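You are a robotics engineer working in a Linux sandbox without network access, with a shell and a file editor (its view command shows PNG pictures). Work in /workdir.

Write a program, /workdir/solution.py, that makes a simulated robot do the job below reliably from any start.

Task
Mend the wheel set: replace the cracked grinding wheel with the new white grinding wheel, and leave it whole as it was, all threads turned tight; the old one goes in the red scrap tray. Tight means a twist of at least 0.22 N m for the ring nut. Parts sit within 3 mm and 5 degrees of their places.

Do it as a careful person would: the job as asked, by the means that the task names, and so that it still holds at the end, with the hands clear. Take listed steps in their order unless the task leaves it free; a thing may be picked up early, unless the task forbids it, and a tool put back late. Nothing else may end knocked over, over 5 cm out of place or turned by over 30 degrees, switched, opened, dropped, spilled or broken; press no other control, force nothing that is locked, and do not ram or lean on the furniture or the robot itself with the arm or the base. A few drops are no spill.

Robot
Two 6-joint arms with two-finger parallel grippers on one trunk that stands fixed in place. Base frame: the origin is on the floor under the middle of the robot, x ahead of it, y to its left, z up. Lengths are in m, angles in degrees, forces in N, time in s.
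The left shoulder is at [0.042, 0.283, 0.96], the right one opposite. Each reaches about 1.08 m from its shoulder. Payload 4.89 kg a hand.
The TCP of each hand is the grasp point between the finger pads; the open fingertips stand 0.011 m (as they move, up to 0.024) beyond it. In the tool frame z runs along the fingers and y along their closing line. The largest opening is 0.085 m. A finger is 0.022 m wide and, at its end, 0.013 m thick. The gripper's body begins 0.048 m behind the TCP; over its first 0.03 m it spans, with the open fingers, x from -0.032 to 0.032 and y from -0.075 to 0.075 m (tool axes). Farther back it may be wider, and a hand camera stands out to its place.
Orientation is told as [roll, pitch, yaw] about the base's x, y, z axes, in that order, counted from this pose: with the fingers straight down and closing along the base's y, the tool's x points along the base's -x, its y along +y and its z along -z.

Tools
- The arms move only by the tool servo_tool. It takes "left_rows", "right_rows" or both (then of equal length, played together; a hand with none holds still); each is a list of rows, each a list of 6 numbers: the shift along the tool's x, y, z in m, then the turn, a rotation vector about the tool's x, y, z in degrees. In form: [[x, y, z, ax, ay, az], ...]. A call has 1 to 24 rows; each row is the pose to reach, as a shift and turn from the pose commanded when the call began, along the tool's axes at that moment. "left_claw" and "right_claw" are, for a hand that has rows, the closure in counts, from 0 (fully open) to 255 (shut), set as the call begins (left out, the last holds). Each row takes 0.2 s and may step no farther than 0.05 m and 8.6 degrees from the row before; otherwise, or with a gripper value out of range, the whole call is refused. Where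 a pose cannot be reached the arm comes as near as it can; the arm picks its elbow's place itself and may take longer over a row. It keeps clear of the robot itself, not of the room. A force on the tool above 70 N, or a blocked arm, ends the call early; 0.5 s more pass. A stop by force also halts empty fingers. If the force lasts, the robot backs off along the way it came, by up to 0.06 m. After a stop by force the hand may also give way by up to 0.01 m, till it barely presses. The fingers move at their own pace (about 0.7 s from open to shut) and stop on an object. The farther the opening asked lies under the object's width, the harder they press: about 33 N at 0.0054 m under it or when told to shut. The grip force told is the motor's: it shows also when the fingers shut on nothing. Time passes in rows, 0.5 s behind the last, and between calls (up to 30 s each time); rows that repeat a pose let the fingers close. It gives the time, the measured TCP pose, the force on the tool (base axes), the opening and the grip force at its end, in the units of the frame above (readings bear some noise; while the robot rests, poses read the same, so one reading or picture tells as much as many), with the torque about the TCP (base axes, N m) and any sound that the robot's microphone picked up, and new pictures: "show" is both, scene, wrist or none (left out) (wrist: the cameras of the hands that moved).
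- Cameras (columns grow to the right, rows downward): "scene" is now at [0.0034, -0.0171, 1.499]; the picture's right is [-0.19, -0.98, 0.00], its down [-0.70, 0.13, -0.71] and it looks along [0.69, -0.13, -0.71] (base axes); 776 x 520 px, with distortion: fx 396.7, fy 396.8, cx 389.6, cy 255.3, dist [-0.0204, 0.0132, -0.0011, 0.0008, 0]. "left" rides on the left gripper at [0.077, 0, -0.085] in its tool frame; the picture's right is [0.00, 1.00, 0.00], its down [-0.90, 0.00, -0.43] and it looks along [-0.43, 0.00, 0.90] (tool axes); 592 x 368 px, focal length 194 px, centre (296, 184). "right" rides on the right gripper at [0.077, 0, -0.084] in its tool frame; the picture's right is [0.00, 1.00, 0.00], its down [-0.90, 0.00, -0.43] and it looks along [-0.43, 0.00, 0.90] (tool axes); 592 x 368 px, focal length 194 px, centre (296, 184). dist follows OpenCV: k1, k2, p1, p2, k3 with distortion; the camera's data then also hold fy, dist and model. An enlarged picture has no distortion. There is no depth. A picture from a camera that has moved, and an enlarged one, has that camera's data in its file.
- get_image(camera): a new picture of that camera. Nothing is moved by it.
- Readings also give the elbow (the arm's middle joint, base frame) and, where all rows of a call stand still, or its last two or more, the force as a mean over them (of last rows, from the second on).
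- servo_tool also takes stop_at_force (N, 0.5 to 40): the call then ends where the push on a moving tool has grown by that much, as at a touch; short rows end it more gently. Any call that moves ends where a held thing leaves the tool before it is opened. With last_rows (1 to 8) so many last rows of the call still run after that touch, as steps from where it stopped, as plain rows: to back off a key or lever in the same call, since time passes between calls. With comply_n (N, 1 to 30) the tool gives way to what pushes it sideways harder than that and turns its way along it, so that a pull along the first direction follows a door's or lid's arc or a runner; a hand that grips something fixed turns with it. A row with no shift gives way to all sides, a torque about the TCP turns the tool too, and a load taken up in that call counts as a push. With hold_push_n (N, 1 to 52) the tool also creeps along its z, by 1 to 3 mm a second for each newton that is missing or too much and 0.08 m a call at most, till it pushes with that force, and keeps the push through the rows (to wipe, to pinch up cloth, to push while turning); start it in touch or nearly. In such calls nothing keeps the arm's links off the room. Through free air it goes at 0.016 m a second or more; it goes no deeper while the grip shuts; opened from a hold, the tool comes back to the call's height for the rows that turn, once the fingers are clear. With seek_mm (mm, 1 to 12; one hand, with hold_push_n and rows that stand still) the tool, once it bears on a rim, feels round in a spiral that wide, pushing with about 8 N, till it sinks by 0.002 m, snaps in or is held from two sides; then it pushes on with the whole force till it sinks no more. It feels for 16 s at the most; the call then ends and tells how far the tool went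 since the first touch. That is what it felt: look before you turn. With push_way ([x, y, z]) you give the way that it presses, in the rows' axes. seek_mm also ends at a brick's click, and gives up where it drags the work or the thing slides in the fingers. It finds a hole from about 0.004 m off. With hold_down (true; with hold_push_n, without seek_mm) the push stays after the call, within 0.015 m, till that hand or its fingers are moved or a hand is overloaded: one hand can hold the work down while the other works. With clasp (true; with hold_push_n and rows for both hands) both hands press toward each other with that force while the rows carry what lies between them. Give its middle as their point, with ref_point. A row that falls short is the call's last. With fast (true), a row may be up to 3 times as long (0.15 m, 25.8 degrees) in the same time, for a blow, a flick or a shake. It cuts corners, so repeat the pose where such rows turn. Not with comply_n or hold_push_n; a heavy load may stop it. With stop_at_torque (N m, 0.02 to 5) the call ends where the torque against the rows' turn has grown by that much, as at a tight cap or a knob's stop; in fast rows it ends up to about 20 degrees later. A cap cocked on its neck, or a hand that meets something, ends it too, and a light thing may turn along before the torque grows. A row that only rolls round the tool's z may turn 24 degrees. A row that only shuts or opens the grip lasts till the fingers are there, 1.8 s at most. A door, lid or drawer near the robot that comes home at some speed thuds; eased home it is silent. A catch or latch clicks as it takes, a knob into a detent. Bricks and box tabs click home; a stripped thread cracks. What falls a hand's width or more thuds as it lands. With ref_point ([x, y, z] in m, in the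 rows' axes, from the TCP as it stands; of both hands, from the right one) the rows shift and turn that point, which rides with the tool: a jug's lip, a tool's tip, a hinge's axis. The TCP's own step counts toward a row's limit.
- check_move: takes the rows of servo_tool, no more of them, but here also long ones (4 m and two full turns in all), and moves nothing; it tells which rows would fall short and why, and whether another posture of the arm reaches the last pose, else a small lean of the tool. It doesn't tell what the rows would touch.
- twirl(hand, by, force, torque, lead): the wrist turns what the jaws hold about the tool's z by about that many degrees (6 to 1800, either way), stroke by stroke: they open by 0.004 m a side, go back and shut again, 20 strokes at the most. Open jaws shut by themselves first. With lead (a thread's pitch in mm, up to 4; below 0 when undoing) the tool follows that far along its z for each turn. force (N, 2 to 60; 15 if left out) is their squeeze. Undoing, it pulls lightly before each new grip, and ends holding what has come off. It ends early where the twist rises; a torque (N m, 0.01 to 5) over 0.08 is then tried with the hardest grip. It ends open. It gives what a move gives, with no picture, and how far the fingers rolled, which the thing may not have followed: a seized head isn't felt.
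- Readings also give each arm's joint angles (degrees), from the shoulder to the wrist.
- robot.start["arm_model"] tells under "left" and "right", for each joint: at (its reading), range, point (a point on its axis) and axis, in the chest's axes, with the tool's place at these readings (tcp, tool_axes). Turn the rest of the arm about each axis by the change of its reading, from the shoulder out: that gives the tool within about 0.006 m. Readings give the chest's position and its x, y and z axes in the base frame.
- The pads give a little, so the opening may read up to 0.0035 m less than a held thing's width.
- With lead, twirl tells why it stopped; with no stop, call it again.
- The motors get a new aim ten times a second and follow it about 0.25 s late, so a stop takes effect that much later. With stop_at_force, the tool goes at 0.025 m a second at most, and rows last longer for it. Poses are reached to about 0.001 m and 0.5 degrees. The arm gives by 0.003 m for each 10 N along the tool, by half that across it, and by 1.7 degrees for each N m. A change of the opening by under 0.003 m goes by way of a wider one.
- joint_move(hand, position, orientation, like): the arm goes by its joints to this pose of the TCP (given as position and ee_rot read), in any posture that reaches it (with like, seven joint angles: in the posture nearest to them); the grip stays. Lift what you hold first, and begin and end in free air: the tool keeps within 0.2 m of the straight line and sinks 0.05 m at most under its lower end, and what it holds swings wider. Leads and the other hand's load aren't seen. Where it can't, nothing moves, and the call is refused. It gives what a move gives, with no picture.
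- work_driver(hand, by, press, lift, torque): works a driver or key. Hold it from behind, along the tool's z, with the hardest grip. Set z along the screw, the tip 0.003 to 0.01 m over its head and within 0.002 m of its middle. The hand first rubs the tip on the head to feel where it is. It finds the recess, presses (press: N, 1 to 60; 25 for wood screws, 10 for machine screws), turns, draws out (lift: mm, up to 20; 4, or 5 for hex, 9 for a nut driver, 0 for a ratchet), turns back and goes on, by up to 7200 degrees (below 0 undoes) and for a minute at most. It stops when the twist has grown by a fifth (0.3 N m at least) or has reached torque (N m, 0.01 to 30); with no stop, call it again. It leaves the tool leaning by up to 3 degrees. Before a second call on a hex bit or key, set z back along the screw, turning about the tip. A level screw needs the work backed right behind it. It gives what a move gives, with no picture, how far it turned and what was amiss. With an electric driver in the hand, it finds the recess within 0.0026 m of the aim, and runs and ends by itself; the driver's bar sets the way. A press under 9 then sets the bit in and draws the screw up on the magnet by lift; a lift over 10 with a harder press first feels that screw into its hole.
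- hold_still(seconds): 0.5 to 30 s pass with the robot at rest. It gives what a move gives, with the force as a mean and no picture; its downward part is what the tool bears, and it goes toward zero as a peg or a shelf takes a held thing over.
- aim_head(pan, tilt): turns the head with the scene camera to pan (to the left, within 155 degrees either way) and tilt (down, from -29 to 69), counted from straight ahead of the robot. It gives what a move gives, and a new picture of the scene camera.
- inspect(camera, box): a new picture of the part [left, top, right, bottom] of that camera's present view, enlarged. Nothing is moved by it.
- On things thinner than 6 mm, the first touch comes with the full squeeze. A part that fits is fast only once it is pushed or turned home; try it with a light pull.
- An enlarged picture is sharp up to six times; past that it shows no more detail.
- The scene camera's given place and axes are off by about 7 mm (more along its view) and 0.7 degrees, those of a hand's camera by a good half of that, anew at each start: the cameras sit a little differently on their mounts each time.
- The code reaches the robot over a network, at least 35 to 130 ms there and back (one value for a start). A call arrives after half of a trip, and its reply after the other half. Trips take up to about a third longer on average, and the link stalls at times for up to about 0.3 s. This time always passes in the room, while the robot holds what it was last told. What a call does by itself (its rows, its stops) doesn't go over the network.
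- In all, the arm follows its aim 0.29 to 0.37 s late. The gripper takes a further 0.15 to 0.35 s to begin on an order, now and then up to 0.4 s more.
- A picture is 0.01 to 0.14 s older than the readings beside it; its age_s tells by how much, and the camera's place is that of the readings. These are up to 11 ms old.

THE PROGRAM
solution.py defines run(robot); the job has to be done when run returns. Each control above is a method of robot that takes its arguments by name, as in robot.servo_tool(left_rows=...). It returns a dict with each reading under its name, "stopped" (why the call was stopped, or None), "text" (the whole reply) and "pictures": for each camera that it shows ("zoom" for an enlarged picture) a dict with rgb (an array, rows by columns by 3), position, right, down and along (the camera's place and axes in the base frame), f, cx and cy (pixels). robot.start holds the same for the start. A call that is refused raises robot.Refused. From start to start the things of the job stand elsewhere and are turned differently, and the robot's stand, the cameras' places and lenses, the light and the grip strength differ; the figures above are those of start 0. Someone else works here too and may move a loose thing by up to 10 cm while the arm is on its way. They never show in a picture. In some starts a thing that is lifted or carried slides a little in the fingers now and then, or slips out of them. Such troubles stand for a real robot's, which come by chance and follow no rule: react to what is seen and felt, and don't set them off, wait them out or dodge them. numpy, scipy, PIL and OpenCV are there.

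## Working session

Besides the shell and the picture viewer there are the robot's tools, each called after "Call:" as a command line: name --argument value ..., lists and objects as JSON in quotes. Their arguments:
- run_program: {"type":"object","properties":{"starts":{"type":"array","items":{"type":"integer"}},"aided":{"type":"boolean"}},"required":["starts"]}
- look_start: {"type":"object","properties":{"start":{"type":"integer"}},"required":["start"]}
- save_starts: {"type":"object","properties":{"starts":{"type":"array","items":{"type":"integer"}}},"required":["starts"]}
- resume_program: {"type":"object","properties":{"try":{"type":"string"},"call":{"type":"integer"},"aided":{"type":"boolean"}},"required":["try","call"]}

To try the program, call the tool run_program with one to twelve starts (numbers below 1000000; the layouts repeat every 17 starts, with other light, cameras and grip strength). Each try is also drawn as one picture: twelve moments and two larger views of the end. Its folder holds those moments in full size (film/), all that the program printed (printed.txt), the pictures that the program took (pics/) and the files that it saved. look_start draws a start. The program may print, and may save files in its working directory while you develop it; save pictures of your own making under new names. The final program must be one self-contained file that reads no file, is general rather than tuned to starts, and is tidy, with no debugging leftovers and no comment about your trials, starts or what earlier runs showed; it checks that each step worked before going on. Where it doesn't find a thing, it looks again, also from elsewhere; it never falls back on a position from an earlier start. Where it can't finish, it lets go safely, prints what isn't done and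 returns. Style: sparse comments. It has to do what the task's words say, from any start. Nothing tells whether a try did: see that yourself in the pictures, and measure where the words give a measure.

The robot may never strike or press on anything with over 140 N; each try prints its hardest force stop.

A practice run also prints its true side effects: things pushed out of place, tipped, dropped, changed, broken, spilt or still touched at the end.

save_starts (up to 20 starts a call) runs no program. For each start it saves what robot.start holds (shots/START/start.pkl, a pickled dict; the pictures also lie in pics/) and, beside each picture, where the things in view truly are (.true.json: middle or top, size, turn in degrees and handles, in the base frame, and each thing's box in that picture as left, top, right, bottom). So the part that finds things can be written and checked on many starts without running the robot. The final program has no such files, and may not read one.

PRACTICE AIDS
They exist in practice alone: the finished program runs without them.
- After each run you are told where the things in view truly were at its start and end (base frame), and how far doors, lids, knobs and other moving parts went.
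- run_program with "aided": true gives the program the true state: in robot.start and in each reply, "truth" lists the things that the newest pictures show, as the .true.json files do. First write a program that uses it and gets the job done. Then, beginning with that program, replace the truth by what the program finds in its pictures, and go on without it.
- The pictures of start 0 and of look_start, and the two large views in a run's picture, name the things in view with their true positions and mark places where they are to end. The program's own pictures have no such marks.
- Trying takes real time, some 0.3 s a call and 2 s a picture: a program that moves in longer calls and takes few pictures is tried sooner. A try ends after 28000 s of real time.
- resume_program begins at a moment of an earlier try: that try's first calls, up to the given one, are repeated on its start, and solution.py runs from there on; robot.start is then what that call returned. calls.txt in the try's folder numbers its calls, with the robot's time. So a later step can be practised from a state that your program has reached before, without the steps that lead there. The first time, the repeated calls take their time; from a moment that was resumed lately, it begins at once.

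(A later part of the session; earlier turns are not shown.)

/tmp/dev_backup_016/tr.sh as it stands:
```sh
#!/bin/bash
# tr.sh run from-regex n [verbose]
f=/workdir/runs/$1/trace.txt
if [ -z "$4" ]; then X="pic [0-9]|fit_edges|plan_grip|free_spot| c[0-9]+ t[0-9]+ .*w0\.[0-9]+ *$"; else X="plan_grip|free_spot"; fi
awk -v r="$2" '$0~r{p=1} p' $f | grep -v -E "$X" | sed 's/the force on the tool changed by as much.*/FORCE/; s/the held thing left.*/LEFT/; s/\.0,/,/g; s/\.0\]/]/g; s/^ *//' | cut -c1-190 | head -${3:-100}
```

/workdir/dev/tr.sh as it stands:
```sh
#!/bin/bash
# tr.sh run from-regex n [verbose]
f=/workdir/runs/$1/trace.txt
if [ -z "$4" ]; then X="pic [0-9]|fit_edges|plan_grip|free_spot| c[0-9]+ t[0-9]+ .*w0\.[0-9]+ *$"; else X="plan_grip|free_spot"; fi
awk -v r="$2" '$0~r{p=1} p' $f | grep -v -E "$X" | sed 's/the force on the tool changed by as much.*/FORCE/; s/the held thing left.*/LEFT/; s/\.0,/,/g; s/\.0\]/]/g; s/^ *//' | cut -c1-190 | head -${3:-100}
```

```bash
cd /workdir; dev/tr.sh 017_start8 "mount_ring spacer" 90 v | cut -c1-200
```

```text
mount_ring spacer ring
find spacer ring
pic 52 right
pic 53 right
search spacer ring ([0.6884, 0.0862, 0.7243] t0.3, 0.8431) err [-0.6, 1.2, -0.7] tilt 0
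fit_edges spacer ring [0.6888, 0.0859, 0.7249] t2.7 err [-0.2, 0.9, -0.1] tilt 0
fit_edges spacer ring [0.6887, 0.0861, 0.7252] t0.0 err [-0.3, 1.1, 0.2] tilt 0
=> find [0.6887, 0.0861, 0.7252] t0.0 err [-0.3, 1.1, 0.2] tilt 0 [0.6887, 0.0861, 0.7252] t0.0
pick spacer ring right
c275 t560 r [0.6895, 0.0863, 0.8698] y0 F[1, 0, 0] Tz0.02 w0.0663 
c276 t563 r [0.6885, 0.0861, 0.8042] y0 F[-0, -0, -0] Tz-0.02 w0.0663 
c277 t566 r [0.6878, 0.0862, 0.7721] y0 F[0, 0, -0] Tz0.01 w0.0663 
c278 t567 r [0.6885, 0.0855, 0.771] y0 F[-0, 0, -0] Tz-0.01 w0.0663 
c279 t568 r [0.6884, 0.0857, 0.771] y0 F[-0, 0, -0] Tz0.00 w0.0663 
c280 t570 r [0.6892, 0.0864, 0.7716] y0 F[-0, -0, -0] Tz-0.03 w0.0663 
still_there spacer ring right
pic 54 right
nudge spacer ring ([0.6883, 0.0865, 0.7252] t0, 0.8388) err [-0.7, 1.5, 0.2] tilt 0
=> still_there True 
c282 t572 r [0.6891, 0.0867, 0.7423] y0 F[0, -0, 0] Tz-0.01 w0.0663 
TRUTH spacer ring [0.689, 0.087, 0.726] -86.0 0
c283 t574 r [0.6891, 0.0866, 0.7424] y0 F[-0, 0, 0] Tz0.03 w0.0441 
=> pick True 
thread_on spacer ring
carry spacer ring (right) [0.868, -0.0692, 0.8052] t0.0 0
TRUTH spacer ring [0.689, 0.087, 0.736] -86.0 0
c284 t576 r [0.6894, 0.0865, 0.7528] y0 F[-1, 0, -0] Tz0.03 w0.0441 
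TRUTH spacer ring [0.867, -0.069, 0.837] -82.0 0
c285 t581 r [0.8674, -0.0685, 0.8538] y-0 F[0, 0, -1] Tz0.00 w0.0438 
=> carry True 
in_hand spacer ring
pic 55 right
nudge spacer ring ([0.868, -0.0686, 0.8342] t3.5, 0.7246) err [1, 0.4, -2.8] tilt 0
fit_edges spacer ring [0.8642, -0.0686, 0.8404] t3.5 err [-2.8, 0.4, 3.4] tilt 0
fit_edges spacer ring [0.8642, -0.0686, 0.8403] t3.4 err [-2.8, 0.4, 3.3] tilt 0
support spacer ring 0.8333 
support spacer ring 0.8333 
=> in_hand ([0.8674, -0.0686, 0.8353] t0.3, [0.8642, -0.0686, 0.8404] t3.5) err [0.4, 0.4, -1.7] tilt 0err [-2.8, 0.4, 3.4] tilt 0
TRUTH spacer ring [0.871, -0.069, 0.836] -82.0 0
c287 t583 r [0.8711, -0.0686, 0.8534] y-0 F[0, -0, -0] Tz0.00 w0.0438 
TRUTH spacer ring [0.871, -0.07, 0.817] -77.0 23
NEWKEY stopped in row 11 (right hand) FORCE
c288 t585 r [0.8715, -0.0697, 0.8337] y-0 F[-4, -1, 2] Tz0.00 w0.0434 in row 11 (right hand): FORCE
TRUTH spacer ring [0.871, -0.07, 0.817] -77.0 25
c289 t587 r [0.8729, -0.0695, 0.834] y-0 F[-1, -0, 0] Tz0.00 w0.0598 
c290 t588 r [0.8725, -0.0697, 0.8636] y-0 F[0, -0, 1] Tz-0.04 w0.0602 
c291 t589 r [0.8717, -0.0698, 0.8702] y0 F[0, 1, -1] Tz0.00 w0.0599 
=> thread_on True 
press_home spacer ring
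feel 0.8107 0 8
NEWKEY stopped in row 6 (right hand) FORCE
c295 t595 r [0.868, -0.0692, 0.8468] y0 F[-0, -1, 0] Tz0.01 w0.0384 in row 6 (right hand): FORCE
=> feel 0.8235 
feel 0.8107 -90 15
TRUTH spacer ring [0.873, -0.07, 0.817] -78.0 34
c300 t606 r [0.8698, -0.0695, 0.8337] y-90 F[1, 0, 3] Tz0.01 w0.0385 in row 11 (right hand): FORCE
=> feel 0.8104 
=> press_home True 
mount_ring ring nut
find ring nut
pic 56 right
pic 57 right
search ring nut ([0.763, -0.2227, 0.7263] t0.1, 0.8492) err [0, 0.3, -0.7] tilt 0
fit_edges ring nut [0.7629, -0.2225, 0.7266] t1.7 err [-0.1, 0.5, -0.4] tilt 0
fit_edges ring nut [0.7628, -0.2225, 0.7272] t0.0 err [-0.2, 0.5, 0.2] tilt 0
=> find [0.7628, -0.2225, 0.7272] t0.0 err [-0.2, 0.5, 0.2] tilt 0 [0.7628, -0.2225, 0.7272] t0.0
pick ring nut right
c307 t617 r [0.7616, -0.2226, 0.8715] y-0 F[0, -0, 0] Tz0.01 w0.0726 
c308 t621 r [0.7617, -0.2227, 0.8035] y-0 F[0, 0, -0] Tz-0.01 w0.0726 
c309 t622 r [0.7628, -0.2226, 0.8023] y-0 F[-0, -0, 0] Tz0.01 w0.0726 
c310 t625 r [0.762, -0.2234, 0.7702] y-0 F[0, -0, 0] Tz0.01 w0.0726 
c311 t626 r [0.7629, -0.2225, 0.7701] y-0 F[-0, -0, 0] Tz0.02 w0.0726 
still_there ring nut right
pic 58 right
nudge ring nut ([0.7628, -0.2223, 0.7272] t0, 0.8225) err [-0.2, 0.7, 0.2] tilt 0
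=> still_there True 
c313 t629 r [0.763, -0.2227, 0.7424] y-0 F[0, -0, 1] Tz0.00 w0.0726 
c314 t631 r [0.7629, -0.2228, 0.7425] y-0 F[-0, -0, -0] Tz-0.01 w0.0499 
=> pick True 
thread_on ring nut
carry ring nut (right) [0.868, -0.0692, 0.8252] t0.0 0
TRUTH ring nut [0.763, -0.222, 0.738] 151.0 0
c315 t632 r [0.7629, -0.222, 0.7529] y-0 F[-0, 0, -1] Tz-0.04 w0.0499 
TRUTH spacer ring [0.93, -0.093, 0.809] 126.0 88
TRUTH ring nut [0.868, -0.069, 0.836] 154.0 0
c316 t637 r [0.8682, -0.0692, 0.8512] y-0 F[0, 0, -1] Tz0.02 w0.0495 
=> carry True 
in_hand ring nut
TRUTH spacer ring [0.934, -0.096, 0.809] 129.0 91
pic 59 right
```

```bash
cd /workdir && dev/tr.sh 017_start0 "mount_wheel" 110
```

```text
mount_wheel 
find white wheel
search white wheel ([0.8184, -0.3092, 0.7672] t0.9, 0.8568) err [0.4, 0.8, 0.2] tilt 0
=> find [0.8182, -0.3092, 0.7676] t0.5 err [0.2, 0.8, 0.6] tilt 0 [0.8182, -0.3092, 0.7676] t0.5
pick white wheel right
still_there white wheel right
nudge white wheel ([0.8188, -0.3095, 0.7676] t0.5, 0.7113) err [0.8, 0.5, 0.6] tilt 0
=> still_there True 
=> pick True 
put_down white wheel (right) [0.6636, -0.0692, 0.7273] t0.0 None
carry white wheel (right) [0.6636, -0.0692, 0.7273] t0.0 None
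TRUTH white grinding wheel [0.819, -0.308, 0.784] -90.0 0
TRUTH white grinding wheel [0.663, -0.069, 0.748] -90.0 0
=> carry True 
TRUTH white grinding wheel [0.664, -0.069, 0.728] -90.0 0
NEWKEY stopped in row 13 (right hand) FORCE
c199 t388 r [0.6639, -0.1123, 0.7484] y0 F[-1, 0, -5] Tz0.01 w0.0631 in row 13 (right hand): FORCE
=> put_down True 
find white wheel
search white wheel ([0.6642, -0.0681, 0.7274] t0.8, 0.8355) err [0.2, 0.9, 0.4] tilt 0
=> find [0.6644, -0.068, 0.7273] t0.0 err [0.4, 1, 0.3] tilt 0 [0.6644, -0.068, 0.7273] t0.0
clasp white wheel
still_there white wheel right
nudge white wheel ([0.6639, -0.0678, 0.7273] t0, 0.8128) err [-0.1, 1.2, 0.3] tilt 0
=> still_there True 
TRUTH white grinding wheel [0.664, -0.067, 0.727] -90.0 0
=> clasp True 
carry white wheel (left, right) [0.8186, -0.0692, 0.7793] t0.0
TRUTH white grinding wheel [0.664, -0.067, 0.747] -90.0 0
TRUTH white grinding wheel [0.819, -0.068, 0.836] -91.0 1
=> carry True 
align white wheel
search white wheel ([0.8184, -0.0659, 0.8361] t3.3, 0.7365) err [-0.6, 2.1, 0.1] tilt 1
TRUTH white grinding wheel [0.82, -0.071, 0.837] -90.0 1
search white wheel ([0.8221, -0.068, 0.8373] t3, 0.7448) err [1.1, 3, 0.3] tilt 1
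TRUTH white grinding wheel [0.823, -0.07, 0.819] -89.0 30
NEWKEY stopped in row 1 (left hand) LEFT
c221 t428 l [0.8205, 0.0106, 0.855] y91 F[-0, 0, -2] Tz0.00 w0.0595 r [0.8168, -0.1532, 0.8516] y-91 F[0, 1, -0] Tz0.01 w0.0584 in row 1 (left hand): LEFT
=> align False err [-2.3, 1.5, 17.9] tilt 30 [0.8207, -0.0685, 0.8369] t0.6
find white wheel
search white wheel ([0.8221, -0.0683, 0.8208] t28.9, 0.5818) err [-0.9, 1.7, 1.8] tilt 29
=> find [0.8231, -0.069, 0.8196] t29.3 err [0.1, 1, 0.6] tilt 29 [0.8231, -0.069, 0.8196] t29.3
pick white wheel right
NEWKEY right hand out of reach, approached as far as the arm can row 11 (row 11: joint 3 at its end (1 is at the shoulder); short by 0.005 m and 
REACH ['right hand out of reach, approached as far as the arm can: row 11 (row 11: joint 3 at its end (1 is at the shoulder); short by 0.005 m and 6.0 degrees)']
REACH ['right hand out of reach, approached as far as the arm can: row 1 (row 1: joint 3 at its end (1 is at the shoulder); short by 0.006 m and 0.0 degrees)']
=> pick False 
find white wheel
search white wheel ([0.8227, -0.069, 0.8194] t28.7, 0.7799) err [-0.3, 1, 0.4] tilt 29
=> find [0.823, -0.0687, 0.8193] t29.1 err [0, 1.3, 0.3] tilt 29 [0.823, -0.0687, 0.8193] t29.1
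pick white wheel right
REACH ['right hand out of reach, approached as far as the arm can: row 10 (row 10: joint 3 at its end (1 is at the shoulder); short by 0.004 m and 5.0 degrees)']
REACH ['right hand out of reach, approached as far as the arm can: row 1 (row 1: joint 3 at its end (1 is at the shoulder); short by 0.007 m and 0.0 degrees)']
=> pick False 
find white wheel
search white wheel ([0.8227, -0.069, 0.8195] t29.2, 0.7785) err [-0.3, 1, 0.5] tilt 29
=> find [0.823, -0.0689, 0.8195] t29.1 err [0, 1.1, 0.5] tilt 29 [0.823, -0.0689, 0.8195] t29.1
pick white wheel right
REACH ['right hand out of reach, approached as far as the arm can: row 10 (row 10: joint 3 at its end (1 is at the shoulder); short by 0.005 m and 5.0 degrees)']
REACH ['right hand out of reach, approached as far as the arm can: row 1 (row 1: joint 3 at its end (1 is at the shoulder); short by 0.007 m and 0.0 degrees)']
=> pick False 
find white wheel
search white wheel ([0.8227, -0.0689, 0.8193] t28.3, 0.7891) err [-0.3, 1.1, 0.3] tilt 29
=> find [0.823, -0.0687, 0.8197] t29.2 err [0, 1.3, 0.7] tilt 29 [0.823, -0.0687, 0.8197] t29.2
pick white wheel right
REACH ['right hand out of reach, approached as far as the arm can: row 10 (row 10: joint 3 at its end (1 is at the shoulder); short by 0.005 m and 5.0 degrees)']
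REACH ['right hand out of reach, approached as far as the arm can: row 1 (row 1: joint 3 at its end (1 is at the shoulder); short by 0.006 m and 0.0 degrees)']
=> pick False 
find white wheel
search white wheel ([0.8228, -0.0693, 0.8186] t28.4, 0.7861) err [-0.2, 0.7, -0.4] tilt 29
=> find [0.8231, -0.069, 0.8191] t29.0 err [0.1, 1, 0.1] tilt 29 [0.8231, -0.069, 0.8191] t29.0
pick white wheel right
REACH ['right hand out of reach, approached as far as the arm can: row 10 (row 10: joint 3 at its end (1 is at the shoulder); short by 0.004 m and 5.0 degrees)']
REACH ['right hand out of reach, approached as far as the arm can: row 1 (row 1: joint 3 at its end (1 is at the shoulder); short by 0.006 m and 0.0 degrees)']
=> pick False 
find white wheel
search white wheel ([0.8232, -0.0689, 0.8188] t28.5, 0.7738) err [0.2, 1.1, -0.2] tilt 29
=> find [0.823, -0.0687, 0.8199] t29.3 err [0, 1.3, 0.9] tilt 29 [0.823, -0.0687, 0.8199] t29.3
pick white wheel right
REACH ['right hand out of reach, approached as far as the arm can: row 10 (row 10: joint 3 at its end (1 is at the shoulder); short by 0.005 m and 5.0 degrees)']
REACH ['right hand out of reach, approached as far as the arm can: row 1 (row 1: joint 3 at its end (1 is at the shoulder); short by 0.007 m and 0.0 degrees)']
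=> pick False 
find white wheel
search white wheel ([0.8227, -0.0689, 0.8188] t28.4, 0.7883) err [-0.3, 1.1, -0.2] tilt 29
=> find [0.8229, -0.0687, 0.8193] t29.0 err [-0.1, 1.3, 0.3] tilt 29 [0.8229, -0.0687, 0.8193] t29.0
pick white wheel right
REACH ['right hand out of reach, approached as far as the arm can: row 10 (row 10: joint 3 at its end (1 is at the shoulder); short by 0.004 m and 5.0 degrees)']
REACH ['right hand out of reach, approached as far as the arm can: row 1 (row 1: joint 3 at its end (1 is at the shoulder); short by 0.007 m and 0.0 degrees)']
=> pick False 
find white wheel
search white wheel ([0.8228, -0.0691, 0.8185] t28.4, 0.7873) err [-0.2, 0.9, -0.5] tilt 29
=> find [0.8231, -0.0691, 0.8195] t29.1 err [0.1, 0.9, 0.5] tilt 29 [0.8231, -0.0691, 0.8195] t29.1
pick white wheel right
REACH ['right hand out of reach, approached as far as the arm can: row 10 (row 10: joint 3 at its end (1 is at the shoulder); short by 0.005 m and 5.0 degrees)']
REACH ['right hand out of reach, approached as far as the arm can: row 1 (row 1: joint 3 at its end (1 is at the shoulder); short by 0.006 m and 0.0 degrees)']
=> pick False 
```

```bash
cd /workdir && dev/tr.sh 017_start0 "clasp white" 32 v | cut -c1-200; echo; dev/tr.sh 017_start5 "clasp white" 70 
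```

```text
clasp white wheel
c207 t405 l [0.6643, 0.0239, 0.872] y90 F[0, -1, -0] Tz0.05 w0.0607 r [0.665, -0.161, 0.8701] y-90 F[0, 0, -0] Tz0.01 w0.0605 
c208 t410 l [0.6646, 0.0242, 0.7743] y90 F[0, -0, -0] Tz0.01 w0.0607 r [0.6653, -0.1616, 0.7718] y-90 F[-0, -0, -0] Tz-0.02 w0.0605 
c209 t411 l [0.6641, 0.0255, 0.7734] y90 F[0, -0, 0] Tz0.01 w0.0607 r [0.6642, -0.1605, 0.7731] y-90 F[0, 0, -0] Tz-0.02 w0.0605 
still_there white wheel right
pic 40 right
nudge white wheel ([0.6639, -0.0678, 0.7273] t0, 0.8128) err [-0.1, 1.2, 0.3] tilt 0
=> still_there True 
c211 t413 l [0.6642, 0.0242, 0.7431] y90 F[0, 0, -0] Tz-0.01 w0.0607 r [0.6649, -0.1613, 0.7438] y-90 F[0, 0, -0] Tz-0.01 w0.0605 
c212 t414 l [0.6644, 0.025, 0.7432] y90 F[0, -0, -0] Tz0.02 w0.0607 r [0.6648, -0.1613, 0.7439] y-90 F[-0, 0, 0] Tz0.03 w0.0605 
c213 t416 r [0.6638, -0.1603, 0.7438] y-90 F[-0, 0, -0] Tz-0.02 w0.0605 
c214 t417 r [0.664, -0.1601, 0.7429] y-90 F[-0, -0, 0] Tz0.01 w0.0605 
TRUTH white grinding wheel [0.664, -0.067, 0.727] -90.0 0
c215 t420 l [0.6648, 0.015, 0.7428] y90 F[-2, 26, 0] Tz-0.34 w0.0613 r [0.6649, -0.1498, 0.7429] y-90 F[-0, -26, 1] Tz0.17 w0.0608 
=> clasp True 
carry white wheel (left, right) [0.8186, -0.0692, 0.7793] t0.0
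TRUTH white grinding wheel [0.664, -0.067, 0.747] -90.0 0
c216 t421 l [0.6646, 0.015, 0.7623] y90 F[-1, 28, -2] Tz-0.33 w0.0613 r [0.6648, -0.1496, 0.7632] y-90 F[2, -28, -3] Tz0.16 w0.0608 
TRUTH white grinding wheel [0.819, -0.068, 0.836] -91.0 1
c217 t425 l [0.8197, 0.0147, 0.8499] y90 F[-3, 22, -3] Tz-0.55 w0.0609 r [0.8188, -0.1503, 0.8522] y-90 F[4, -22, -2] Tz-0.03 w0.0614 
=> carry True 
align white wheel
pic 41 right
search white wheel ([0.8184, -0.0659, 0.8361] t3.3, 0.7365) err [-0.6, 2.1, 0.1] tilt 1
fit_edges white wheel [0.8195, -0.0666, 0.8357] t1.4 err [0.5, 1.4, -0.3] tilt 1
TRUTH white grinding wheel [0.82, -0.071, 0.837] -90.0 1
c219 t427 l [0.82, 0.0116, 0.8544] y90 F[-3, 23, -2] Tz0.43 w0.0609 r [0.8177, -0.1543, 0.8527] y-91 F[3, -23, 0] Tz-0.68 w0.0602 
pic 42 right
search white wheel ([0.8221, -0.068, 0.8373] t3, 0.7448) err [1.1, 3, 0.3] tilt 1
fit_edges white wheel [0.8207, -0.0685, 0.8369] t0.6 err [-0.3, 2.5, -0.1] tilt 1
TRUTH white grinding wheel [0.823, -0.07, 0.819] -89.0 30
NEWKEY stopped in row 1 (left hand) LEFT

clasp white wheel
still_there white wheel right
nudge white wheel ([0.6217, -0.0955, 0.7271] t0, 0.7783) err [1.7, -0.5, 0.1] tilt 0
=> still_there True 
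=> clasp True 
carry white wheel (left, right) [0.7691, -0.1206, 0.7791] t0.0
TRUTH white grinding wheel [0.618, -0.096, 0.728] -90.0 0
NEWKEY stopped in row 5 (left hand) LEFT
c227 t465 l [0.6218, -0.0133, 0.7609] y89 F[-0, -0, -0] Tz0.01 w0.0605 r [0.6207, -0.1771, 0.7643] y-89 F[-0, 0, -0] Tz0.03 w0.0630 in row 5 (left hand): LEFT
=> carry False 
find white wheel
search white wheel ([0.6187, -0.0968, 0.7269] t0.6, 0.8224) err [0.7, -0.8, -0.1] tilt 0
=> find [0.6189, -0.0965, 0.7271] t0.0 err [0.9, -0.5, 0.1] tilt 0 [0.6189, -0.0965, 0.7271] t0.0
clasp white wheel
still_there white wheel right
nudge white wheel ([0.6188, -0.0969, 0.7271] t0, 0.7778) err [0.8, -0.9, 0.1] tilt 0
=> still_there True 
=> clasp True 
carry white wheel (left, right) [0.7691, -0.1206, 0.7791] t0.0
TRUTH white grinding wheel [0.617, -0.097, 0.742] -90.0 11
TRUTH white grinding wheel [0.722, -0.114, 0.786] -102.0 125
=> carry False 
find white wheel
search white wheel ([0.7256, -0.114, 0.7859] t46.5, 0.3487) err [3.6, 0, -0.1] tilt 125
search white wheel ([0.725, -0.1141, 0.7864] t46.2, 0.3026) err [3, -0.1, 0.4] tilt 125
search white wheel ([0.7245, -0.1146, 0.7847] t46.1, 0.4784) err [2.5, -0.6, -1.3] tilt 125
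=> find [0.7245, -0.1146, 0.7847] t46.1 err [2.5, -0.6, -1.3] tilt 125 [0.7245, -0.1146, 0.7847] t46.1
pick white wheel right
still_there white wheel right
nudge white wheel ([0.7253, -0.1147, 0.7847] t46.1, 0.4831) err [3.3, -0.7, -1.3] tilt 125
=> still_there True 
=> pick True 
put_down white wheel (right) [0.6191, -0.0956, 0.7271] t0.0 None
carry white wheel (right) [0.6191, -0.0956, 0.7271] t0.0 None
TRUTH white grinding wheel [0.723, -0.115, 0.814] -98.0 124
TRUTH white grinding wheel [0.618, -0.095, 0.751] -105.0 171
=> carry True 
TRUTH white grinding wheel [0.619, -0.094, 0.731] -105.0 177
NEWKEY stopped in row 11 (right hand) FORCE
c274 t560 r [0.62, -0.1377, 0.7438] y-0 F[1, 0, -5] Tz0.00 w0.0632 in row 11 (right hand): FORCE
TRUTH white grinding wheel [0.619, -0.094, 0.727] -105.0 180
=> put_down True 
find white wheel
search white wheel ([0.6203, -0.0949, 0.7268] t0.6, 0.8290) err [1.3, -0.9, -0.2] tilt 180
=> find [0.6204, -0.0947, 0.7271] t0.0 err [1.4, -0.7, 0.1] tilt 180 [0.6204, -0.0947, 0.7271] t0.0
clasp white wheel
still_there white wheel right
nudge white wheel ([0.6205, -0.0948, 0.7271] t0, 0.7792) err [1.5, -0.8, 0.1] tilt 180
=> still_there True 
=> clasp True 
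carry white wheel (left, right) [0.7691, -0.1206, 0.7791] t0.0
TRUTH white grinding wheel [0.619, -0.094, 0.742] -104.0 169
TRUTH white grinding wheel [0.701, -0.108, 0.777] -87.0 44
=> carry False 
find white wheel
search white wheel ([0.702, -0.1082, 0.7776] t43.9, 0.7186) err [1, -0.2, 0.6] tilt 44
search white wheel ([0.7016, -0.1084, 0.777] t45.1, 0.7301) err [0.6, -0.4, -0] tilt 44
=> find [0.7016, -0.1084, 0.777] t45.1 err [0.6, -0.4, -0] tilt 44 [0.7016, -0.1084, 0.777] t45.1
pick white wheel right
still_there white wheel right
nudge white wheel ([0.703, -0.1082, 0.777] t45.1, 0.6480) err [2, -0.2, -0] tilt 44
=> still_there True 
=> pick True 
put_down white wheel (right) [0.6191, -0.0956, 0.7271] t0.0 None
carry white wheel (right) [0.6191, -0.0956, 0.7271] t0.0 None
TRUTH white grinding wheel [0.702, -0.11, 0.796] -88.0 44
TRUTH white grinding wheel [0.621, -0.095, 0.75] -85.0 2
=> carry True 
TRUTH white grinding wheel [0.62, -0.095, 0.729] -85.0 1
c315 t643 r [0.6202, -0.1383, 0.7409] y-1 F[0, -1, -5] Tz0.03 w0.0628 in row 13 (right hand): FORCE
```

```bash
cd /workdir && dev/tr.sh 017_start13 "mount_ring flange" 100 | grep -v NEWKEY
```

```text
mount_ring flange
find flange
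search flange ([0.737, -0.2501, 0.7253] t0.5, 0.4809) err [-1, -0.1, -0.7] tilt 0
=> find [0.7371, -0.2504, 0.7261] t0.0 err [-0.9, -0.4, 0.1] tilt 0 [0.7371, -0.2504, 0.7261] t0.0
pick flange right
still_there flange right
nudge flange ([0.7364, -0.2507, 0.7261] t0, 0.5851) err [-1.6, -0.7, 0.1] tilt 0
=> still_there True 
=> pick True 
put_down flange (right) [0.7534, -0.2445, 0.7261] t0.0 0
carry flange (right) [0.7534, -0.2445, 0.7261] t0.0 0
TRUTH wheel flange [0.738, -0.25, 0.736] -52.0 0
TRUTH wheel flange [0.755, -0.244, 0.736] -52.0 0
=> carry True 
TRUTH wheel flange [0.755, -0.243, 0.726] -52.0 0
c307 t632 r [0.7544, -0.2433, 0.7416] y0 F[0, -1, -0] Tz-0.03 w0.0535 in row 7 (right hand): FORCE
=> put_down True 
find flange
search flange ([0.7535, -0.2436, 0.7252] t0.2, 0.4770) err [-1.5, -0.6, -0.8] tilt 0
=> find [0.7536, -0.244, 0.7261] t0.0 err [-1.4, -1, 0.1] tilt 0 [0.7536, -0.244, 0.7261] t0.0
pick flange right
still_there flange right
nudge flange ([0.7529, -0.2445, 0.7261] t0, 0.5918) err [-2.1, -1.5, 0.1] tilt 0
=> still_there True 
=> pick True 
put_down flange (right) [0.7534, -0.2445, 0.7261] t0.0 0
carry flange (right) [0.7534, -0.2445, 0.7261] t0.0 0
TRUTH wheel flange [0.754, -0.244, 0.737] -52.0 0
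=> carry True 
TRUTH wheel flange [0.755, -0.244, 0.727] -52.0 0
c324 t663 r [0.7538, -0.244, 0.7419] y-0 F[0, -0, 1] Tz-0.02 w0.0533 in row 7 (right hand): FORCE
=> put_down True 
find flange
search flange ([0.7539, -0.2445, 0.7251] t0, 0.4672) err [-1.1, -0.5, -0.9] tilt 0
=> find [0.7537, -0.2444, 0.7261] t0.0 err [-1.3, -0.4, 0.1] tilt 0 [0.7537, -0.2444, 0.7261] t0.0
pick flange right
still_there flange right
nudge flange ([0.7532, -0.2447, 0.7261] t0, 0.5864) err [-1.8, -0.7, 0.1] tilt 0
=> still_there True 
=> pick True 
put_down flange (right) [0.7534, -0.2445, 0.7261] t0.0 0
carry flange (right) [0.7534, -0.2445, 0.7261] t0.0 0
TRUTH wheel flange [0.754, -0.244, 0.736] -51.0 0
=> carry True 
TRUTH wheel flange [0.755, -0.243, 0.727] -51.0 0
c343 t697 r [0.7542, -0.2435, 0.7423] y-0 F[0, -1, 0] Tz-0.03 w0.0532 in row 7 (right hand): FORCE
=> put_down True 
find flange
search flange ([0.7535, -0.2437, 0.7254] t0.7, 0.4786) err [-1.5, -0.7, -0.6] tilt 0
=> find [0.7536, -0.2442, 0.7261] t0.0 err [-1.4, -1.2, 0.1] tilt 0 [0.7536, -0.2442, 0.7261] t0.0
pick flange right
still_there flange right
nudge flange ([0.7531, -0.2446, 0.7261] t0, 0.5922) err [-1.9, -1.6, 0.1] tilt 0
=> still_there True 
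=> pick True 
put_down flange (right) [0.7534, -0.2445, 0.7261] t0.0 0
carry flange (right) [0.7534, -0.2445, 0.7261] t0.0 0
TRUTH wheel flange [0.754, -0.244, 0.737] -51.0 0
=> carry True 
TRUTH wheel flange [0.754, -0.244, 0.727] -51.0 0
c363 t733 r [0.7532, -0.2443, 0.7418] y-0 F[1, -0, -0] Tz-0.01 w0.0532 in row 7 (right hand): FORCE
=> put_down True 
find flange
search flange ([0.7536, -0.2444, 0.7255] t0.8, 0.4759) err [-0.4, -0.4, -0.5] tilt 0
=> find [0.7536, -0.2448, 0.7261] t0.0 err [-0.4, -0.8, 0.1] tilt 0 [0.7536, -0.2448, 0.7261] t0.0
pick flange right
still_there flange right
nudge flange ([0.7531, -0.2452, 0.7261] t0, 0.5898) err [-0.9, -1.2, 0.1] tilt 0
=> still_there True 
TRUTH wheel flange [0.754, -0.246, 0.727] -51.0 0
=> pick True 
put_down flange (right) [0.7534, -0.2445, 0.7261] t0.0 0
carry flange (right) [0.7534, -0.2445, 0.7261] t0.0 0
TRUTH wheel flange [0.754, -0.246, 0.736] -51.0 0
=> carry True 
TRUTH wheel flange [0.754, -0.245, 0.727] -51.0 0
c382 t767 r [0.7548, -0.2447, 0.7419] y-0 F[-0, -0, 0] Tz-0.04 w0.0533 in row 7 (right hand): FORCE
=> put_down True 
find flange
search flange ([0.7529, -0.2451, 0.7258] t1.4, 0.4727) err [-1.1, -0.1, -0.2] tilt 0
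=> find [0.7529, -0.2455, 0.7261] t0.0 err [-1.1, -0.5, 0.1] tilt 0 [0.7529, -0.2455, 0.7261] t0.0
pick flange right
still_there flange right
nudge flange ([0.7526, -0.2457, 0.7261] t0, 0.5835) err [-1.4, -0.7, 0.1] tilt 0
=> still_there True 
=> pick True 
put_down flange (right) [0.7534, -0.2445, 0.7261] t0.0 0
carry flange (right) [0.7534, -0.2445, 0.7261] t0.0 0
TRUTH wheel flange [0.754, -0.246, 0.737] -50.0 0
=> carry True 
TRUTH wheel flange [0.755, -0.245, 0.727] -50.0 0
=> put_down True 
find flange
search flange ([0.7536, -0.245, 0.7252] t0.2, 0.4742) err [-1.4, -0, -0.8] tilt 0
=> find [0.7537, -0.2453, 0.7261] t0.0 err [-1.3, -0.3, 0.1] tilt 0 [0.7537, -0.2453, 0.7261] t0.0
pick flange right
still_there flange right
nudge flange ([0.7534, -0.2456, 0.7261] t0, 0.5877) err [-1.6, -0.6, 0.1] tilt 0
=> still_there True 
```

```bash
cd /workdir && awk '/clasp white/{p=1} p' runs/017_start5/trace.txt | grep -E "clasp|carry|TRUTH|c[0-9]+ t[0-9]+ l" | sed 's/the held thing left.*/LEFT/; s/\.0,/,/g; s/\.0\]/]/g; s/^ *//' | cut -c1-200 | head -90
```

```text
clasp white wheel
c215 t444 l [0.624, -0.0021, 0.8691] y90 F[0, -0, -0] Tz0.01 w0.0608 r [0.6216, -0.1876, 0.8709] y-90 F[-0, 0, -0] Tz0.01 w0.0604 
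c216 t445 l [0.6219, -0.0017, 0.8704] y90 F[-0, 0, -0] Tz0.01 w0.0608 
c217 t450 l [0.6205, -0.0016, 0.7728] y90 F[-0, -0, -0] Tz0.02 w0.0608 r [0.6234, -0.1888, 0.7717] y-90 F[-0, -0, 0] Tz-0.01 w0.0604 
c218 t451 l [0.6205, -0.0016, 0.7728] y90 F[0, 0, 0] Tz-0.01 w0.0608 r [0.6224, -0.1875, 0.7728] y-90 F[-0, 0, 0] Tz0.04 w0.0604 
c219 t452 l [0.6223, -0.0028, 0.7726] y90 F[0, -0, -0] Tz0.00 w0.0608 r [0.6214, -0.1889, 0.7736] y-90 F[0, -0, -0] Tz0.02 w0.0604 
c220 t454 l [0.6216, -0.0024, 0.7727] y90 F[-0, -0, -0] Tz0.03 w0.0608 r [0.6214, -0.1879, 0.7735] y-90 F[0, 0, -0] Tz-0.02 w0.0604 
c222 t456 l [0.6223, -0.0014, 0.7431] y90 F[0, -0, -0] Tz0.00 w0.0608 r [0.6208, -0.1875, 0.7433] y-90 F[0, -0, 0] Tz0.01 w0.0604 
c223 t457 l [0.6212, -0.0023, 0.7431] y90 F[0, -0, -0] Tz-0.01 w0.0608 r [0.6208, -0.1874, 0.7433] y-90 F[0, -0, -0] Tz-0.02 w0.0604 
c226 t463 l [0.6223, -0.0127, 0.7424] y89 F[-0, 28, 2] Tz-0.25 w0.0640 r [0.6215, -0.1773, 0.7422] y-89 F[-0, -28, -1] Tz0.47 w0.0618 
=> clasp True 
carry white wheel (left, right) [0.7691, -0.1206, 0.7791] t0.0
TRUTH white grinding wheel [0.618, -0.096, 0.728] -90.0 0
c227 t465 l [0.6218, -0.0133, 0.7609] y89 F[-0, -0, -0] Tz0.01 w0.0605 r [0.6207, -0.1771, 0.7643] y-89 F[-0, 0, -0] Tz0.03 w0.0630 in row 5 (left hand): LEFT
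=> carry False 
c228 t467 l [0.6219, -0.0007, 0.7615] y89 F[0, 0, -0] Tz-0.03 w0.0605 r [0.6206, -0.1901, 0.7639] y-90 F[0, 0, 1] Tz0.01 w0.0605 
c229 t469 l [0.6214, -0.0009, 0.8708] y89 F[-0, 1, -1] Tz0.02 w0.0605 r [0.6208, -0.1923, 0.8709] y-90 F[-0, -1, 1] Tz0.01 w0.0605 
clasp white wheel
c236 t485 l [0.6192, -0.002, 0.8709] y90 F[0, -1, -0] Tz-0.03 w0.0605 r [0.6168, -0.1897, 0.8708] y-91 F[-0, -0, 0] Tz0.00 w0.0607 
c238 t487 l [0.6192, -0.0033, 0.8701] y90 F[0, 0, 0] Tz-0.02 w0.0605 
c239 t492 l [0.6186, -0.0045, 0.773] y90 F[-0, 0, -0] Tz0.03 w0.0605 r [0.6177, -0.1888, 0.7725] y-91 F[-0, -0, -0] Tz0.00 w0.0607 
c240 t494 l [0.6186, -0.0045, 0.7731] y90 F[-0, 0, -0] Tz0.02 w0.0605 r [0.6189, -0.1899, 0.7725] y-91 F[0, -0, -0] Tz0.03 w0.0607 
c241 t495 l [0.6188, -0.0033, 0.7731] y90 F[0, -0, 0] Tz0.03 w0.0605 
c243 t497 l [0.6192, -0.0035, 0.7426] y90 F[-0, -0, -0] Tz-0.01 w0.0605 r [0.619, -0.1897, 0.743] y-91 F[0, -0, 0] Tz0.02 w0.0607 
c244 t500 l [0.6199, -0.0137, 0.7424] y89 F[-1, 28, 3] Tz-0.87 w0.0616 r [0.6208, -0.1795, 0.7435] y-89 F[-1, -28, 2] Tz0.85 w0.0611 
=> clasp True 
carry white wheel (left, right) [0.7691, -0.1206, 0.7791] t0.0
TRUTH white grinding wheel [0.617, -0.097, 0.742] -90.0 11
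c245 t502 l [0.6196, -0.0137, 0.7623] y89 F[-0, 25, -3] Tz-0.74 w0.0609 r [0.6205, -0.1798, 0.7633] y-89 F[0, -25, -1] Tz0.78 w0.0608 
TRUTH white grinding wheel [0.722, -0.114, 0.786] -102.0 125
c246 t505 l [0.7694, -0.044, 0.8527] y90 F[0, -0, -0] Tz0.01 w0.0605 r [0.7691, -0.1966, 0.8531] y-91 F[0, 0, -0] Tz-0.01 w0.0603 
=> carry False 
c247 t507 l [0.7702, -0.0292, 0.8517] y90 F[0, 1, 0] Tz-0.01 w0.0605 r [0.7697, -0.2111, 0.853] y-91 F[1, 0, -1] Tz0.02 w0.0603 
c248 t508 l [0.7695, -0.0301, 0.8688] y90 F[1, 0, 1] Tz0.00 w0.0605 r [0.7694, -0.2115, 0.8701] y-91 F[0, -0, 0] Tz-0.01 w0.0603 
carry white wheel (right) [0.6191, -0.0956, 0.7271] t0.0 None
TRUTH white grinding wheel [0.723, -0.115, 0.814] -98.0 124
TRUTH white grinding wheel [0.618, -0.095, 0.751] -105.0 171
=> carry True 
TRUTH white grinding wheel [0.619, -0.094, 0.731] -105.0 177
TRUTH white grinding wheel [0.619, -0.094, 0.727] -105.0 180
clasp white wheel
c282 t578 l [0.6205, -0.0008, 0.872] y90 F[0, -1, -0] Tz0.03 w0.0605 r [0.6196, -0.1877, 0.8711] y-91 F[0, -0, -0] Tz0.02 w0.0598 
c283 t582 l [0.6213, 0.0001, 0.7737] y90 F[0, -0, 0] Tz-0.05 w0.0605 r [0.6184, -0.1868, 0.7733] y-90 F[-0, -0, 0] Tz-0.02 w0.0598 
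c284 t584 l [0.6211, -0.0009, 0.7737] y90 F[-0, 0, 0] Tz0.02 w0.0605 r [0.6204, -0.187, 0.7734] y-90 F[0, 0, 0] Tz0.01 w0.0598 
c285 t585 l [0.6213, -0.001, 0.7726] y90 F[-0, 0, -0] Tz0.02 w0.0605 r [0.6202, -0.188, 0.7724] y-90 F[-0, -0, 0] Tz-0.01 w0.0598 
c286 t586 l [0.6201, -0.0018, 0.7728] y90 F[0, 0, 0] Tz-0.02 w0.0605 
c288 t589 l [0.6203, -0.0021, 0.7428] y90 F[0, 0, 0] Tz0.01 w0.0605 r [0.6208, -0.189, 0.7433] y-90 F[-0, 0, -0] Tz-0.01 w0.0598 
c290 t593 l [0.6213, -0.0119, 0.7433] y89 F[-2, 29, 3] Tz-0.95 w0.0615 r [0.6218, -0.1774, 0.7425] y-89 F[-1, -29, -0] Tz0.89 w0.0607 
=> clasp True 
carry white wheel (left, right) [0.7691, -0.1206, 0.7791] t0.0
TRUTH white grinding wheel [0.619, -0.094, 0.742] -104.0 169
c291 t595 l [0.6208, -0.0115, 0.7621] y89 F[-2, 28, -2] Tz-0.90 w0.0611 r [0.6216, -0.1765, 0.7636] y-89 F[1, -28, -2] Tz0.84 w0.0607 
TRUTH white grinding wheel [0.701, -0.108, 0.777] -87.0 44
c292 t599 l [0.77, -0.046, 0.8541] y91 F[1, -0, 0] Tz0.01 w0.0607 r [0.7691, -0.1958, 0.8525] y-90 F[0, -0, 0] Tz0.02 w0.0600 
=> carry False 
c293 t600 l [0.77, -0.032, 0.8556] y91 F[-0, 0, 0] Tz0.00 w0.0607 r [0.7697, -0.2098, 0.8523] y-90 F[0, 0, -0] Tz-0.01 w0.0600 
c294 t601 l [0.77, -0.0319, 0.8721] y91 F[1, -1, 0] Tz0.00 w0.0607 r [0.7698, -0.2097, 0.8709] y-90 F[0, -1, 0] Tz0.03 w0.0600 
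carry white wheel (right) [0.6191, -0.0956, 0.7271] t0.0 None
TRUTH white grinding wheel [0.702, -0.11, 0.796] -88.0 44
TRUTH white grinding wheel [0.621, -0.095, 0.75] -85.0 2
=> carry True 
TRUTH white grinding wheel [0.62, -0.095, 0.729] -85.0 1
TRUTH white grinding wheel [0.62, -0.095, 0.727] -85.0 0
clasp white wheel
c323 t660 l [0.6225, -0.0034, 0.87] y90 F[0, -1, -0] Tz-0.03 w0.0607 r [0.6203, -0.1875, 0.8711] y-91 F[-0, -0, 0] Tz-0.01 w0.0607 
c324 t665 l [0.6198, -0.0033, 0.772] y90 F[0, 0, -0] Tz0.00 w0.0607 r [0.6193, -0.1877, 0.7738] y-91 F[-0, -0, -0] Tz-0.05 w0.0607 
c325 t666 l [0.6219, -0.0022, 0.7723] y90 F[0, 0, -0] Tz-0.01 w0.0607 r [0.6223, -0.1889, 0.7729] y-90 F[0, -0, -0] Tz-0.01 w0.0607 
c326 t668 l [0.622, -0.0024, 0.7732] y90 F[-0, 0, 0] Tz0.00 w0.0607 r [0.6215, -0.1889, 0.7722] y-90 F[-0, 0, -0] Tz-0.02 w0.0607 
c328 t670 l [0.6234, -0.0015, 0.7433] y90 F[0, 0, 0] Tz0.02 w0.0607 r [0.6222, -0.1889, 0.7423] y-90 F[0, -0, 0] Tz0.00 w0.0607 
c329 t671 l [0.6224, -0.0023, 0.7431] y90 F[-0, -0, 0] Tz0.00 w0.0607 r [0.6212, -0.1888, 0.7423] y-90 F[-0, -0, -0] Tz0.00 w0.0607 
c330 t672 l [0.6215, -0.0033, 0.7433] y90 F[-0, 0, -0] Tz-0.01 w0.0607 
c331 t674 l [0.6203, -0.0033, 0.7435] y90 F[-0, -0, -0] Tz0.01 w0.0607 
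c332 t676 l [0.6208, -0.013, 0.7431] y90 F[1, 29, 2] Tz-0.46 w0.0612 r [0.6209, -0.1788, 0.7427] y-89 F[0, -30, -0] Tz0.63 w0.0608 
=> clasp True 
carry white wheel (left, right) [0.7691, -0.1206, 0.7791] t0.0
TRUTH white grinding wheel [0.621, -0.096, 0.747] -85.0 0
c333 t678 l [0.6217, -0.0129, 0.7624] y90 F[1, 27, -3] Tz-0.44 w0.0607 r [0.622, -0.1781, 0.763] y-89 F[-1, -28, -2] Tz0.68 w0.0611 
TRUTH white grinding wheel [0.731, -0.117, 0.807] -98.0 74
c334 t681 l [0.7379, -0.0339, 0.8542] y89 F[-1, -0, 2] Tz-0.01 w0.0753 r [0.7393, -0.1981, 0.8518] y-89 F[-1, 1, 0] Tz0.03 w0.0605 in row 13 (left hand): LEFT
=> carry False 
TRUTH white grinding wheel [0.74, -0.119, 0.804] -97.0 68
c335 t683 l [0.7394, -0.0203, 0.8518] y90 F[1, -1, -0] Tz0.00 w0.0605 r [0.7399, -0.2108, 0.85] y-89 F[-0, -0, -1] Tz0.01 w0.0605 
c336 t684 l [0.7401, -0.0203, 0.8692] y90 F[-0, 0, 0] Tz0.00 w0.0605 r [0.739, -0.2098, 0.8684] y-89 F[-1, 1, -0] Tz-0.04 w0.0605 
TRUTH white grinding wheel [0.724, -0.118, 0.787] -85.0 57
carry white wheel (right) [0.6191, -0.0956, 0.7271] t0.0 None
TRUTH white grinding wheel [0.724, -0.119, 0.826] -83.0 56
TRUTH white grinding wheel [0.619, -0.095, 0.751] -77.0 10
=> carry True 
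TRUTH white grinding wheel [0.618, -0.094, 0.729] -76.0 1
TRUTH white grinding wheel [0.619, -0.094, 0.727] -76.0 0
```

```bash
cd /workdir && for r in runs/017_*; do echo "== $r"; grep -E "=> (carry|pick|clasp|align|thread_on|press_home|still_there|screw_on|tighten|regrip) False|LEFT|held thing|REACH" $r/trace.txt | sed 's/the held thing left.*/LEFT/; s/\.0,/,/g; s/\.0\]/]/g; s/^ *//' | cut -c1-150 | head -14; done
```

```text
== runs/017_start0
NEWKEY stopped in row 1 (left hand) LEFT
c221 t428 l [0.8205, 0.0106, 0.855] y91 F[-0, 0, -2] Tz0.00 w0.0595 r [0.8168, -0.1532, 0.8516] y-91 F[0, 1, -0] Tz0.01 w0.0584 in row 1 (left hand): 
=> align False err [-2.3, 1.5, 17.9] tilt 30 [0.8207, -0.0685, 0.8369] t0.6
REACH ['right hand out of reach, approached as far as the arm can: row 11 (row 11: joint 3 at its end (1 is at the shoulder); short by 0.005 m and 6.0
REACH ['right hand out of reach, approached as far as the arm can: row 1 (row 1: joint 3 at its end (1 is at the shoulder); short by 0.006 m and 0.0 d
=> pick False 
REACH ['right hand out of reach, approached as far as the arm can: row 10 (row 10: joint 3 at its end (1 is at the shoulder); short by 0.004 m and 5.0
REACH ['right hand out of reach, approached as far as the arm can: row 1 (row 1: joint 3 at its end (1 is at the shoulder); short by 0.007 m and 0.0 d
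=> pick False 
REACH ['right hand out of reach, approached as far as the arm can: row 10 (row 10: joint 3 at its end (1 is at the shoulder); short by 0.005 m and 5.0
REACH ['right hand out of reach, approached as far as the arm can: row 1 (row 1: joint 3 at its end (1 is at the shoulder); short by 0.007 m and 0.0 d
=> pick False 
REACH ['right hand out of reach, approached as far as the arm can: row 10 (row 10: joint 3 at its end (1 is at the shoulder); short by 0.005 m and 5.0
REACH ['right hand out of reach, approached as far as the arm can: row 1 (row 1: joint 3 at its end (1 is at the shoulder); short by 0.006 m and 0.0 d
== runs/017_start1
REACH ['left hand out of reach, approached as far as the arm can: row 12 (row 12: the arm would meet the other arm; short by 0.002 m and 5.0 degrees)'
REACH ['left hand out of reach, approached as far as the arm can: row 12 (row 12: the arm would meet the other arm; short by 0.004 m and 6.0 degrees)'
NEWKEY stopped in row 5 (left hand) LEFT
c223 t480 l [0.7187, 0.1632, 0.7945] y90 F[-0, 0, 0] Tz-0.01 w0.0603 r [0.7178, -0.0031, 0.7956] y-90 F[-0, -1, 1] Tz-0.03 w0.0597 in row 5 (left hand
== runs/017_start10
NEWKEY stopped in row 10 (right hand) LEFT
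c116 t238 r [0.7478, 0.045, 0.8196] y-0 F[-0, -1, -0] Tz0.03 w0.0000 in row 10 (right hand): LEFT
=> carry False 
NEWKEY stopped in row 8 (right hand) LEFT
c135 t278 r [0.7026, 0.0865, 0.7806] y45 F[0, -0, -0] Tz-0.02 w0.0002 in row 8 (right hand): LEFT
=> carry False 
=> still_there False 
=> pick False 
NEWKEY stopped in row 5 (right hand) LEFT
c285 t575 l [0.8168, 0.0629, 0.7947] y90 F[-0, 0, 0] Tz-0.01 w0.0604 r [0.8167, -0.1028, 0.7955] y-90 F[0, -0, -0] Tz0.01 w0.0605 in row 5 (right hand
== runs/017_start11
NEWKEY stopped in row 19 (right hand) LEFT
c82 t155 r [0.6257, -0.2046, 0.7638] y16 F[0, 0, -0] Tz-0.01 w0.0000 in row 19 (right hand): LEFT
=> carry False 
NEWKEY stopped in row 20 (right hand) LEFT
c218 t412 r [0.612, -0.1649, 0.7764] y-0 F[1, 1, 1] Tz0.00 w0.0183 in row 20 (right hand): LEFT
=> carry False 
NEWKEY stopped in row 6 (left hand) LEFT
c265 t499 l [0.7163, 0.0139, 0.7966] y90 F[-0, 1, -0] Tz0.00 w0.0606 r [0.7165, -0.1554, 0.7961] y-90 F[1, -1, 0] Tz0.03 w0.0604 in row 6 (left hand):
== runs/017_start12
NEWKEY stopped in row 6 (left hand) LEFT
c214 t430 l [0.7676, 0.1142, 0.7965] y90 F[-0, 1, -1] Tz0.00 w0.0606 r [0.7697, -0.0535, 0.7969] y-90 F[-0, -0, 0] Tz-0.02 w0.0598 in row 6 (left hand
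== runs/017_start13
NEWKEY stopped in row 3 (left hand) LEFT
c72 t152 l [0.8673, 0.029, 0.8571] y120 F[-0, -0, 1] Tz-0.03 w0.0000 in row 3 (left hand): LEFT
=> carry False 
REACH ['left hand out of reach, approached as far as the arm can: row 19 (row 19: joint 3 at its end (1 is at the shoulder); short by 0.012 m and 0.0 
=> carry False 
REACH ['left hand out of reach, approached as far as the arm can: row 3 (row 3: joint 3 at its end (1 is at the shoulder); short by 0.011 m and 0.0 de
REACH ['left hand out of reach, approached as far as the arm can: row 1 (row 1: joint 3 at its end (1 is at the shoulder); short by 0.004 m and 7.0 de
REACH ['left hand out of reach, approached as far as the arm can: row 15 (row 15: joint 3 at its end (1 is at the shoulder); short by 0.009 m and 1.0 
NEWKEY stopped in row 5 (left hand) LEFT
c182 t379 l [0.7144, -0.0142, 0.7618] y0 F[-0, 0, -0] Tz0.00 w0.0000 in row 5 (left hand): LEFT
=> carry False 
NEWKEY stopped in row 15 (right hand) LEFT
c233 t476 r [0.7884, -0.1301, 0.7755] y-0 F[-0, 0, -0] Tz0.03 w0.0031 in row 15 (right hand): LEFT
=> carry False 
== runs/017_start2
NEWKEY stopped in row 11 (right hand) LEFT
c172 t364 r [0.766, -0.2077, 0.7973] y-0 F[-1, -1, 0] Tz0.00 w0.0000 in row 11 (right hand): LEFT
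=> carry False 
NEWKEY stopped in row 8 (right hand) LEFT
c191 t402 r [0.7839, -0.1909, 0.7898] y-30 F[0, 1, 0] Tz0.01 w0.0000 in row 8 (right hand): LEFT
=> carry False 
=> still_there False 
=> pick False 
== runs/017_start4
REACH ['left hand out of reach, approached as far as the arm can: row 18 (row 18: joint 3 at its end (1 is at the shoulder); short by 0.025 m and 3.0 
REACH ['left hand out of reach, approached as far as the arm can: row 3 (row 3: joint 3 at its end (1 is at the shoulder); short by 0.003 m and 3.0 de
REACH ['left hand out of reach, approached as far as the arm can: row 13 (row 13: joint 3 at its end (1 is at the shoulder); short by 0.039 m and 6.0 
REACH ['left hand out of reach, approached as far as the arm can: row 3 (row 3: joint 3 at its end (1 is at the shoulder); short by 0.006 m and 6.0 de
=> still_there False 
=> clasp False 
== runs/017_start5
=> carry False 
REACH ['right hand out of reach, approached as far as the arm can: row 1 (row 1: joint 3 at its end (1 is at the shoulder); short by 0.005 m and 0.0 d
NEWKEY stopped in row 5 (left hand) LEFT
c227 t465 l [0.6218, -0.0133, 0.7609] y89 F[-0, -0, -0] Tz0.01 w0.0605 r [0.6207, -0.1771, 0.7643] y-89 F[-0, 0, -0] Tz0.03 w0.0630 in row 5 (left han
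=> carry False 
=> carry False 
=> carry False 
NEWKEY stopped in row 13 (left hand) LEFT
c334 t681 l [0.7379, -0.0339, 0.8542] y89 F[-1, -0, 2] Tz-0.01 w0.0753 r [0.7393, -0.1981, 0.8518] y-89 F[-1, 1, 0] Tz0.03 w0.0605 in row 13 (left han
=> carry False 
NEWKEY stopped in row 2 (left hand) LEFT
c383 t779 l [0.6197, -0.0118, 0.7411] y89 F[-1, 2, 2] Tz-0.12 w0.0596 r [0.6195, -0.1772, 0.7429] y-89 F[-1, -2, 2] Tz0.05 w0.0604 in row 2 (left hand
=> carry False 
== runs/017_start7
REACH ['left hand out of reach, approached as far as the arm can: row 15 (row 15: joint 3 at its end (1 is at the shoulder); short by 0.006 m and 0.0 
== runs/017_start8
NEWKEY stopped in row 16 (right hand) LEFT
c189 t388 r [0.7765, -0.2112, 0.7753] y0 F[1, -0, -0] Tz0.02 w0.0043 in row 16 (right hand): LEFT
=> carry False 
NEWKEY stopped in row 5 (left hand) LEFT
c232 t473 l [0.8687, 0.0132, 0.7949] y90 F[0, -1, 0] Tz0.01 w0.0603 r [0.8685, -0.154, 0.7953] y-90 F[-0, 0, -1] Tz0.03 w0.0605 in row 5 (left hand): 
== runs/017_start9
NEWKEY stopped in row 5 (left hand) LEFT
c155 t320 l [0.5633, -0.0636, 0.7617] y0 F[-0, -1, 0] Tz0.03 w0.0001 in row 5 (left hand): LEFT
=> carry False 
REACH ['right hand out of reach, approached as far as the arm can: row 19 (row 19: joint 3 at its end (1 is at the shoulder); short by 0.038 m and 4.0
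=> still_there False 
=> pick False 
NEWKEY stopped in row 8 (right hand) LEFT
c298 t602 r [0.6097, -0.1895, 0.7694] y0 F[-1, 1, 0] Tz0.01 w0.0000 in row 8 (right hand): LEFT
=> carry False 
=> thread_on False 
REACH ['right hand out of reach, approached as far as the arm can: row 19 (row 19: joint 3 at its end (1 is at the shoulder); short by 0.039 m and 5.0
```

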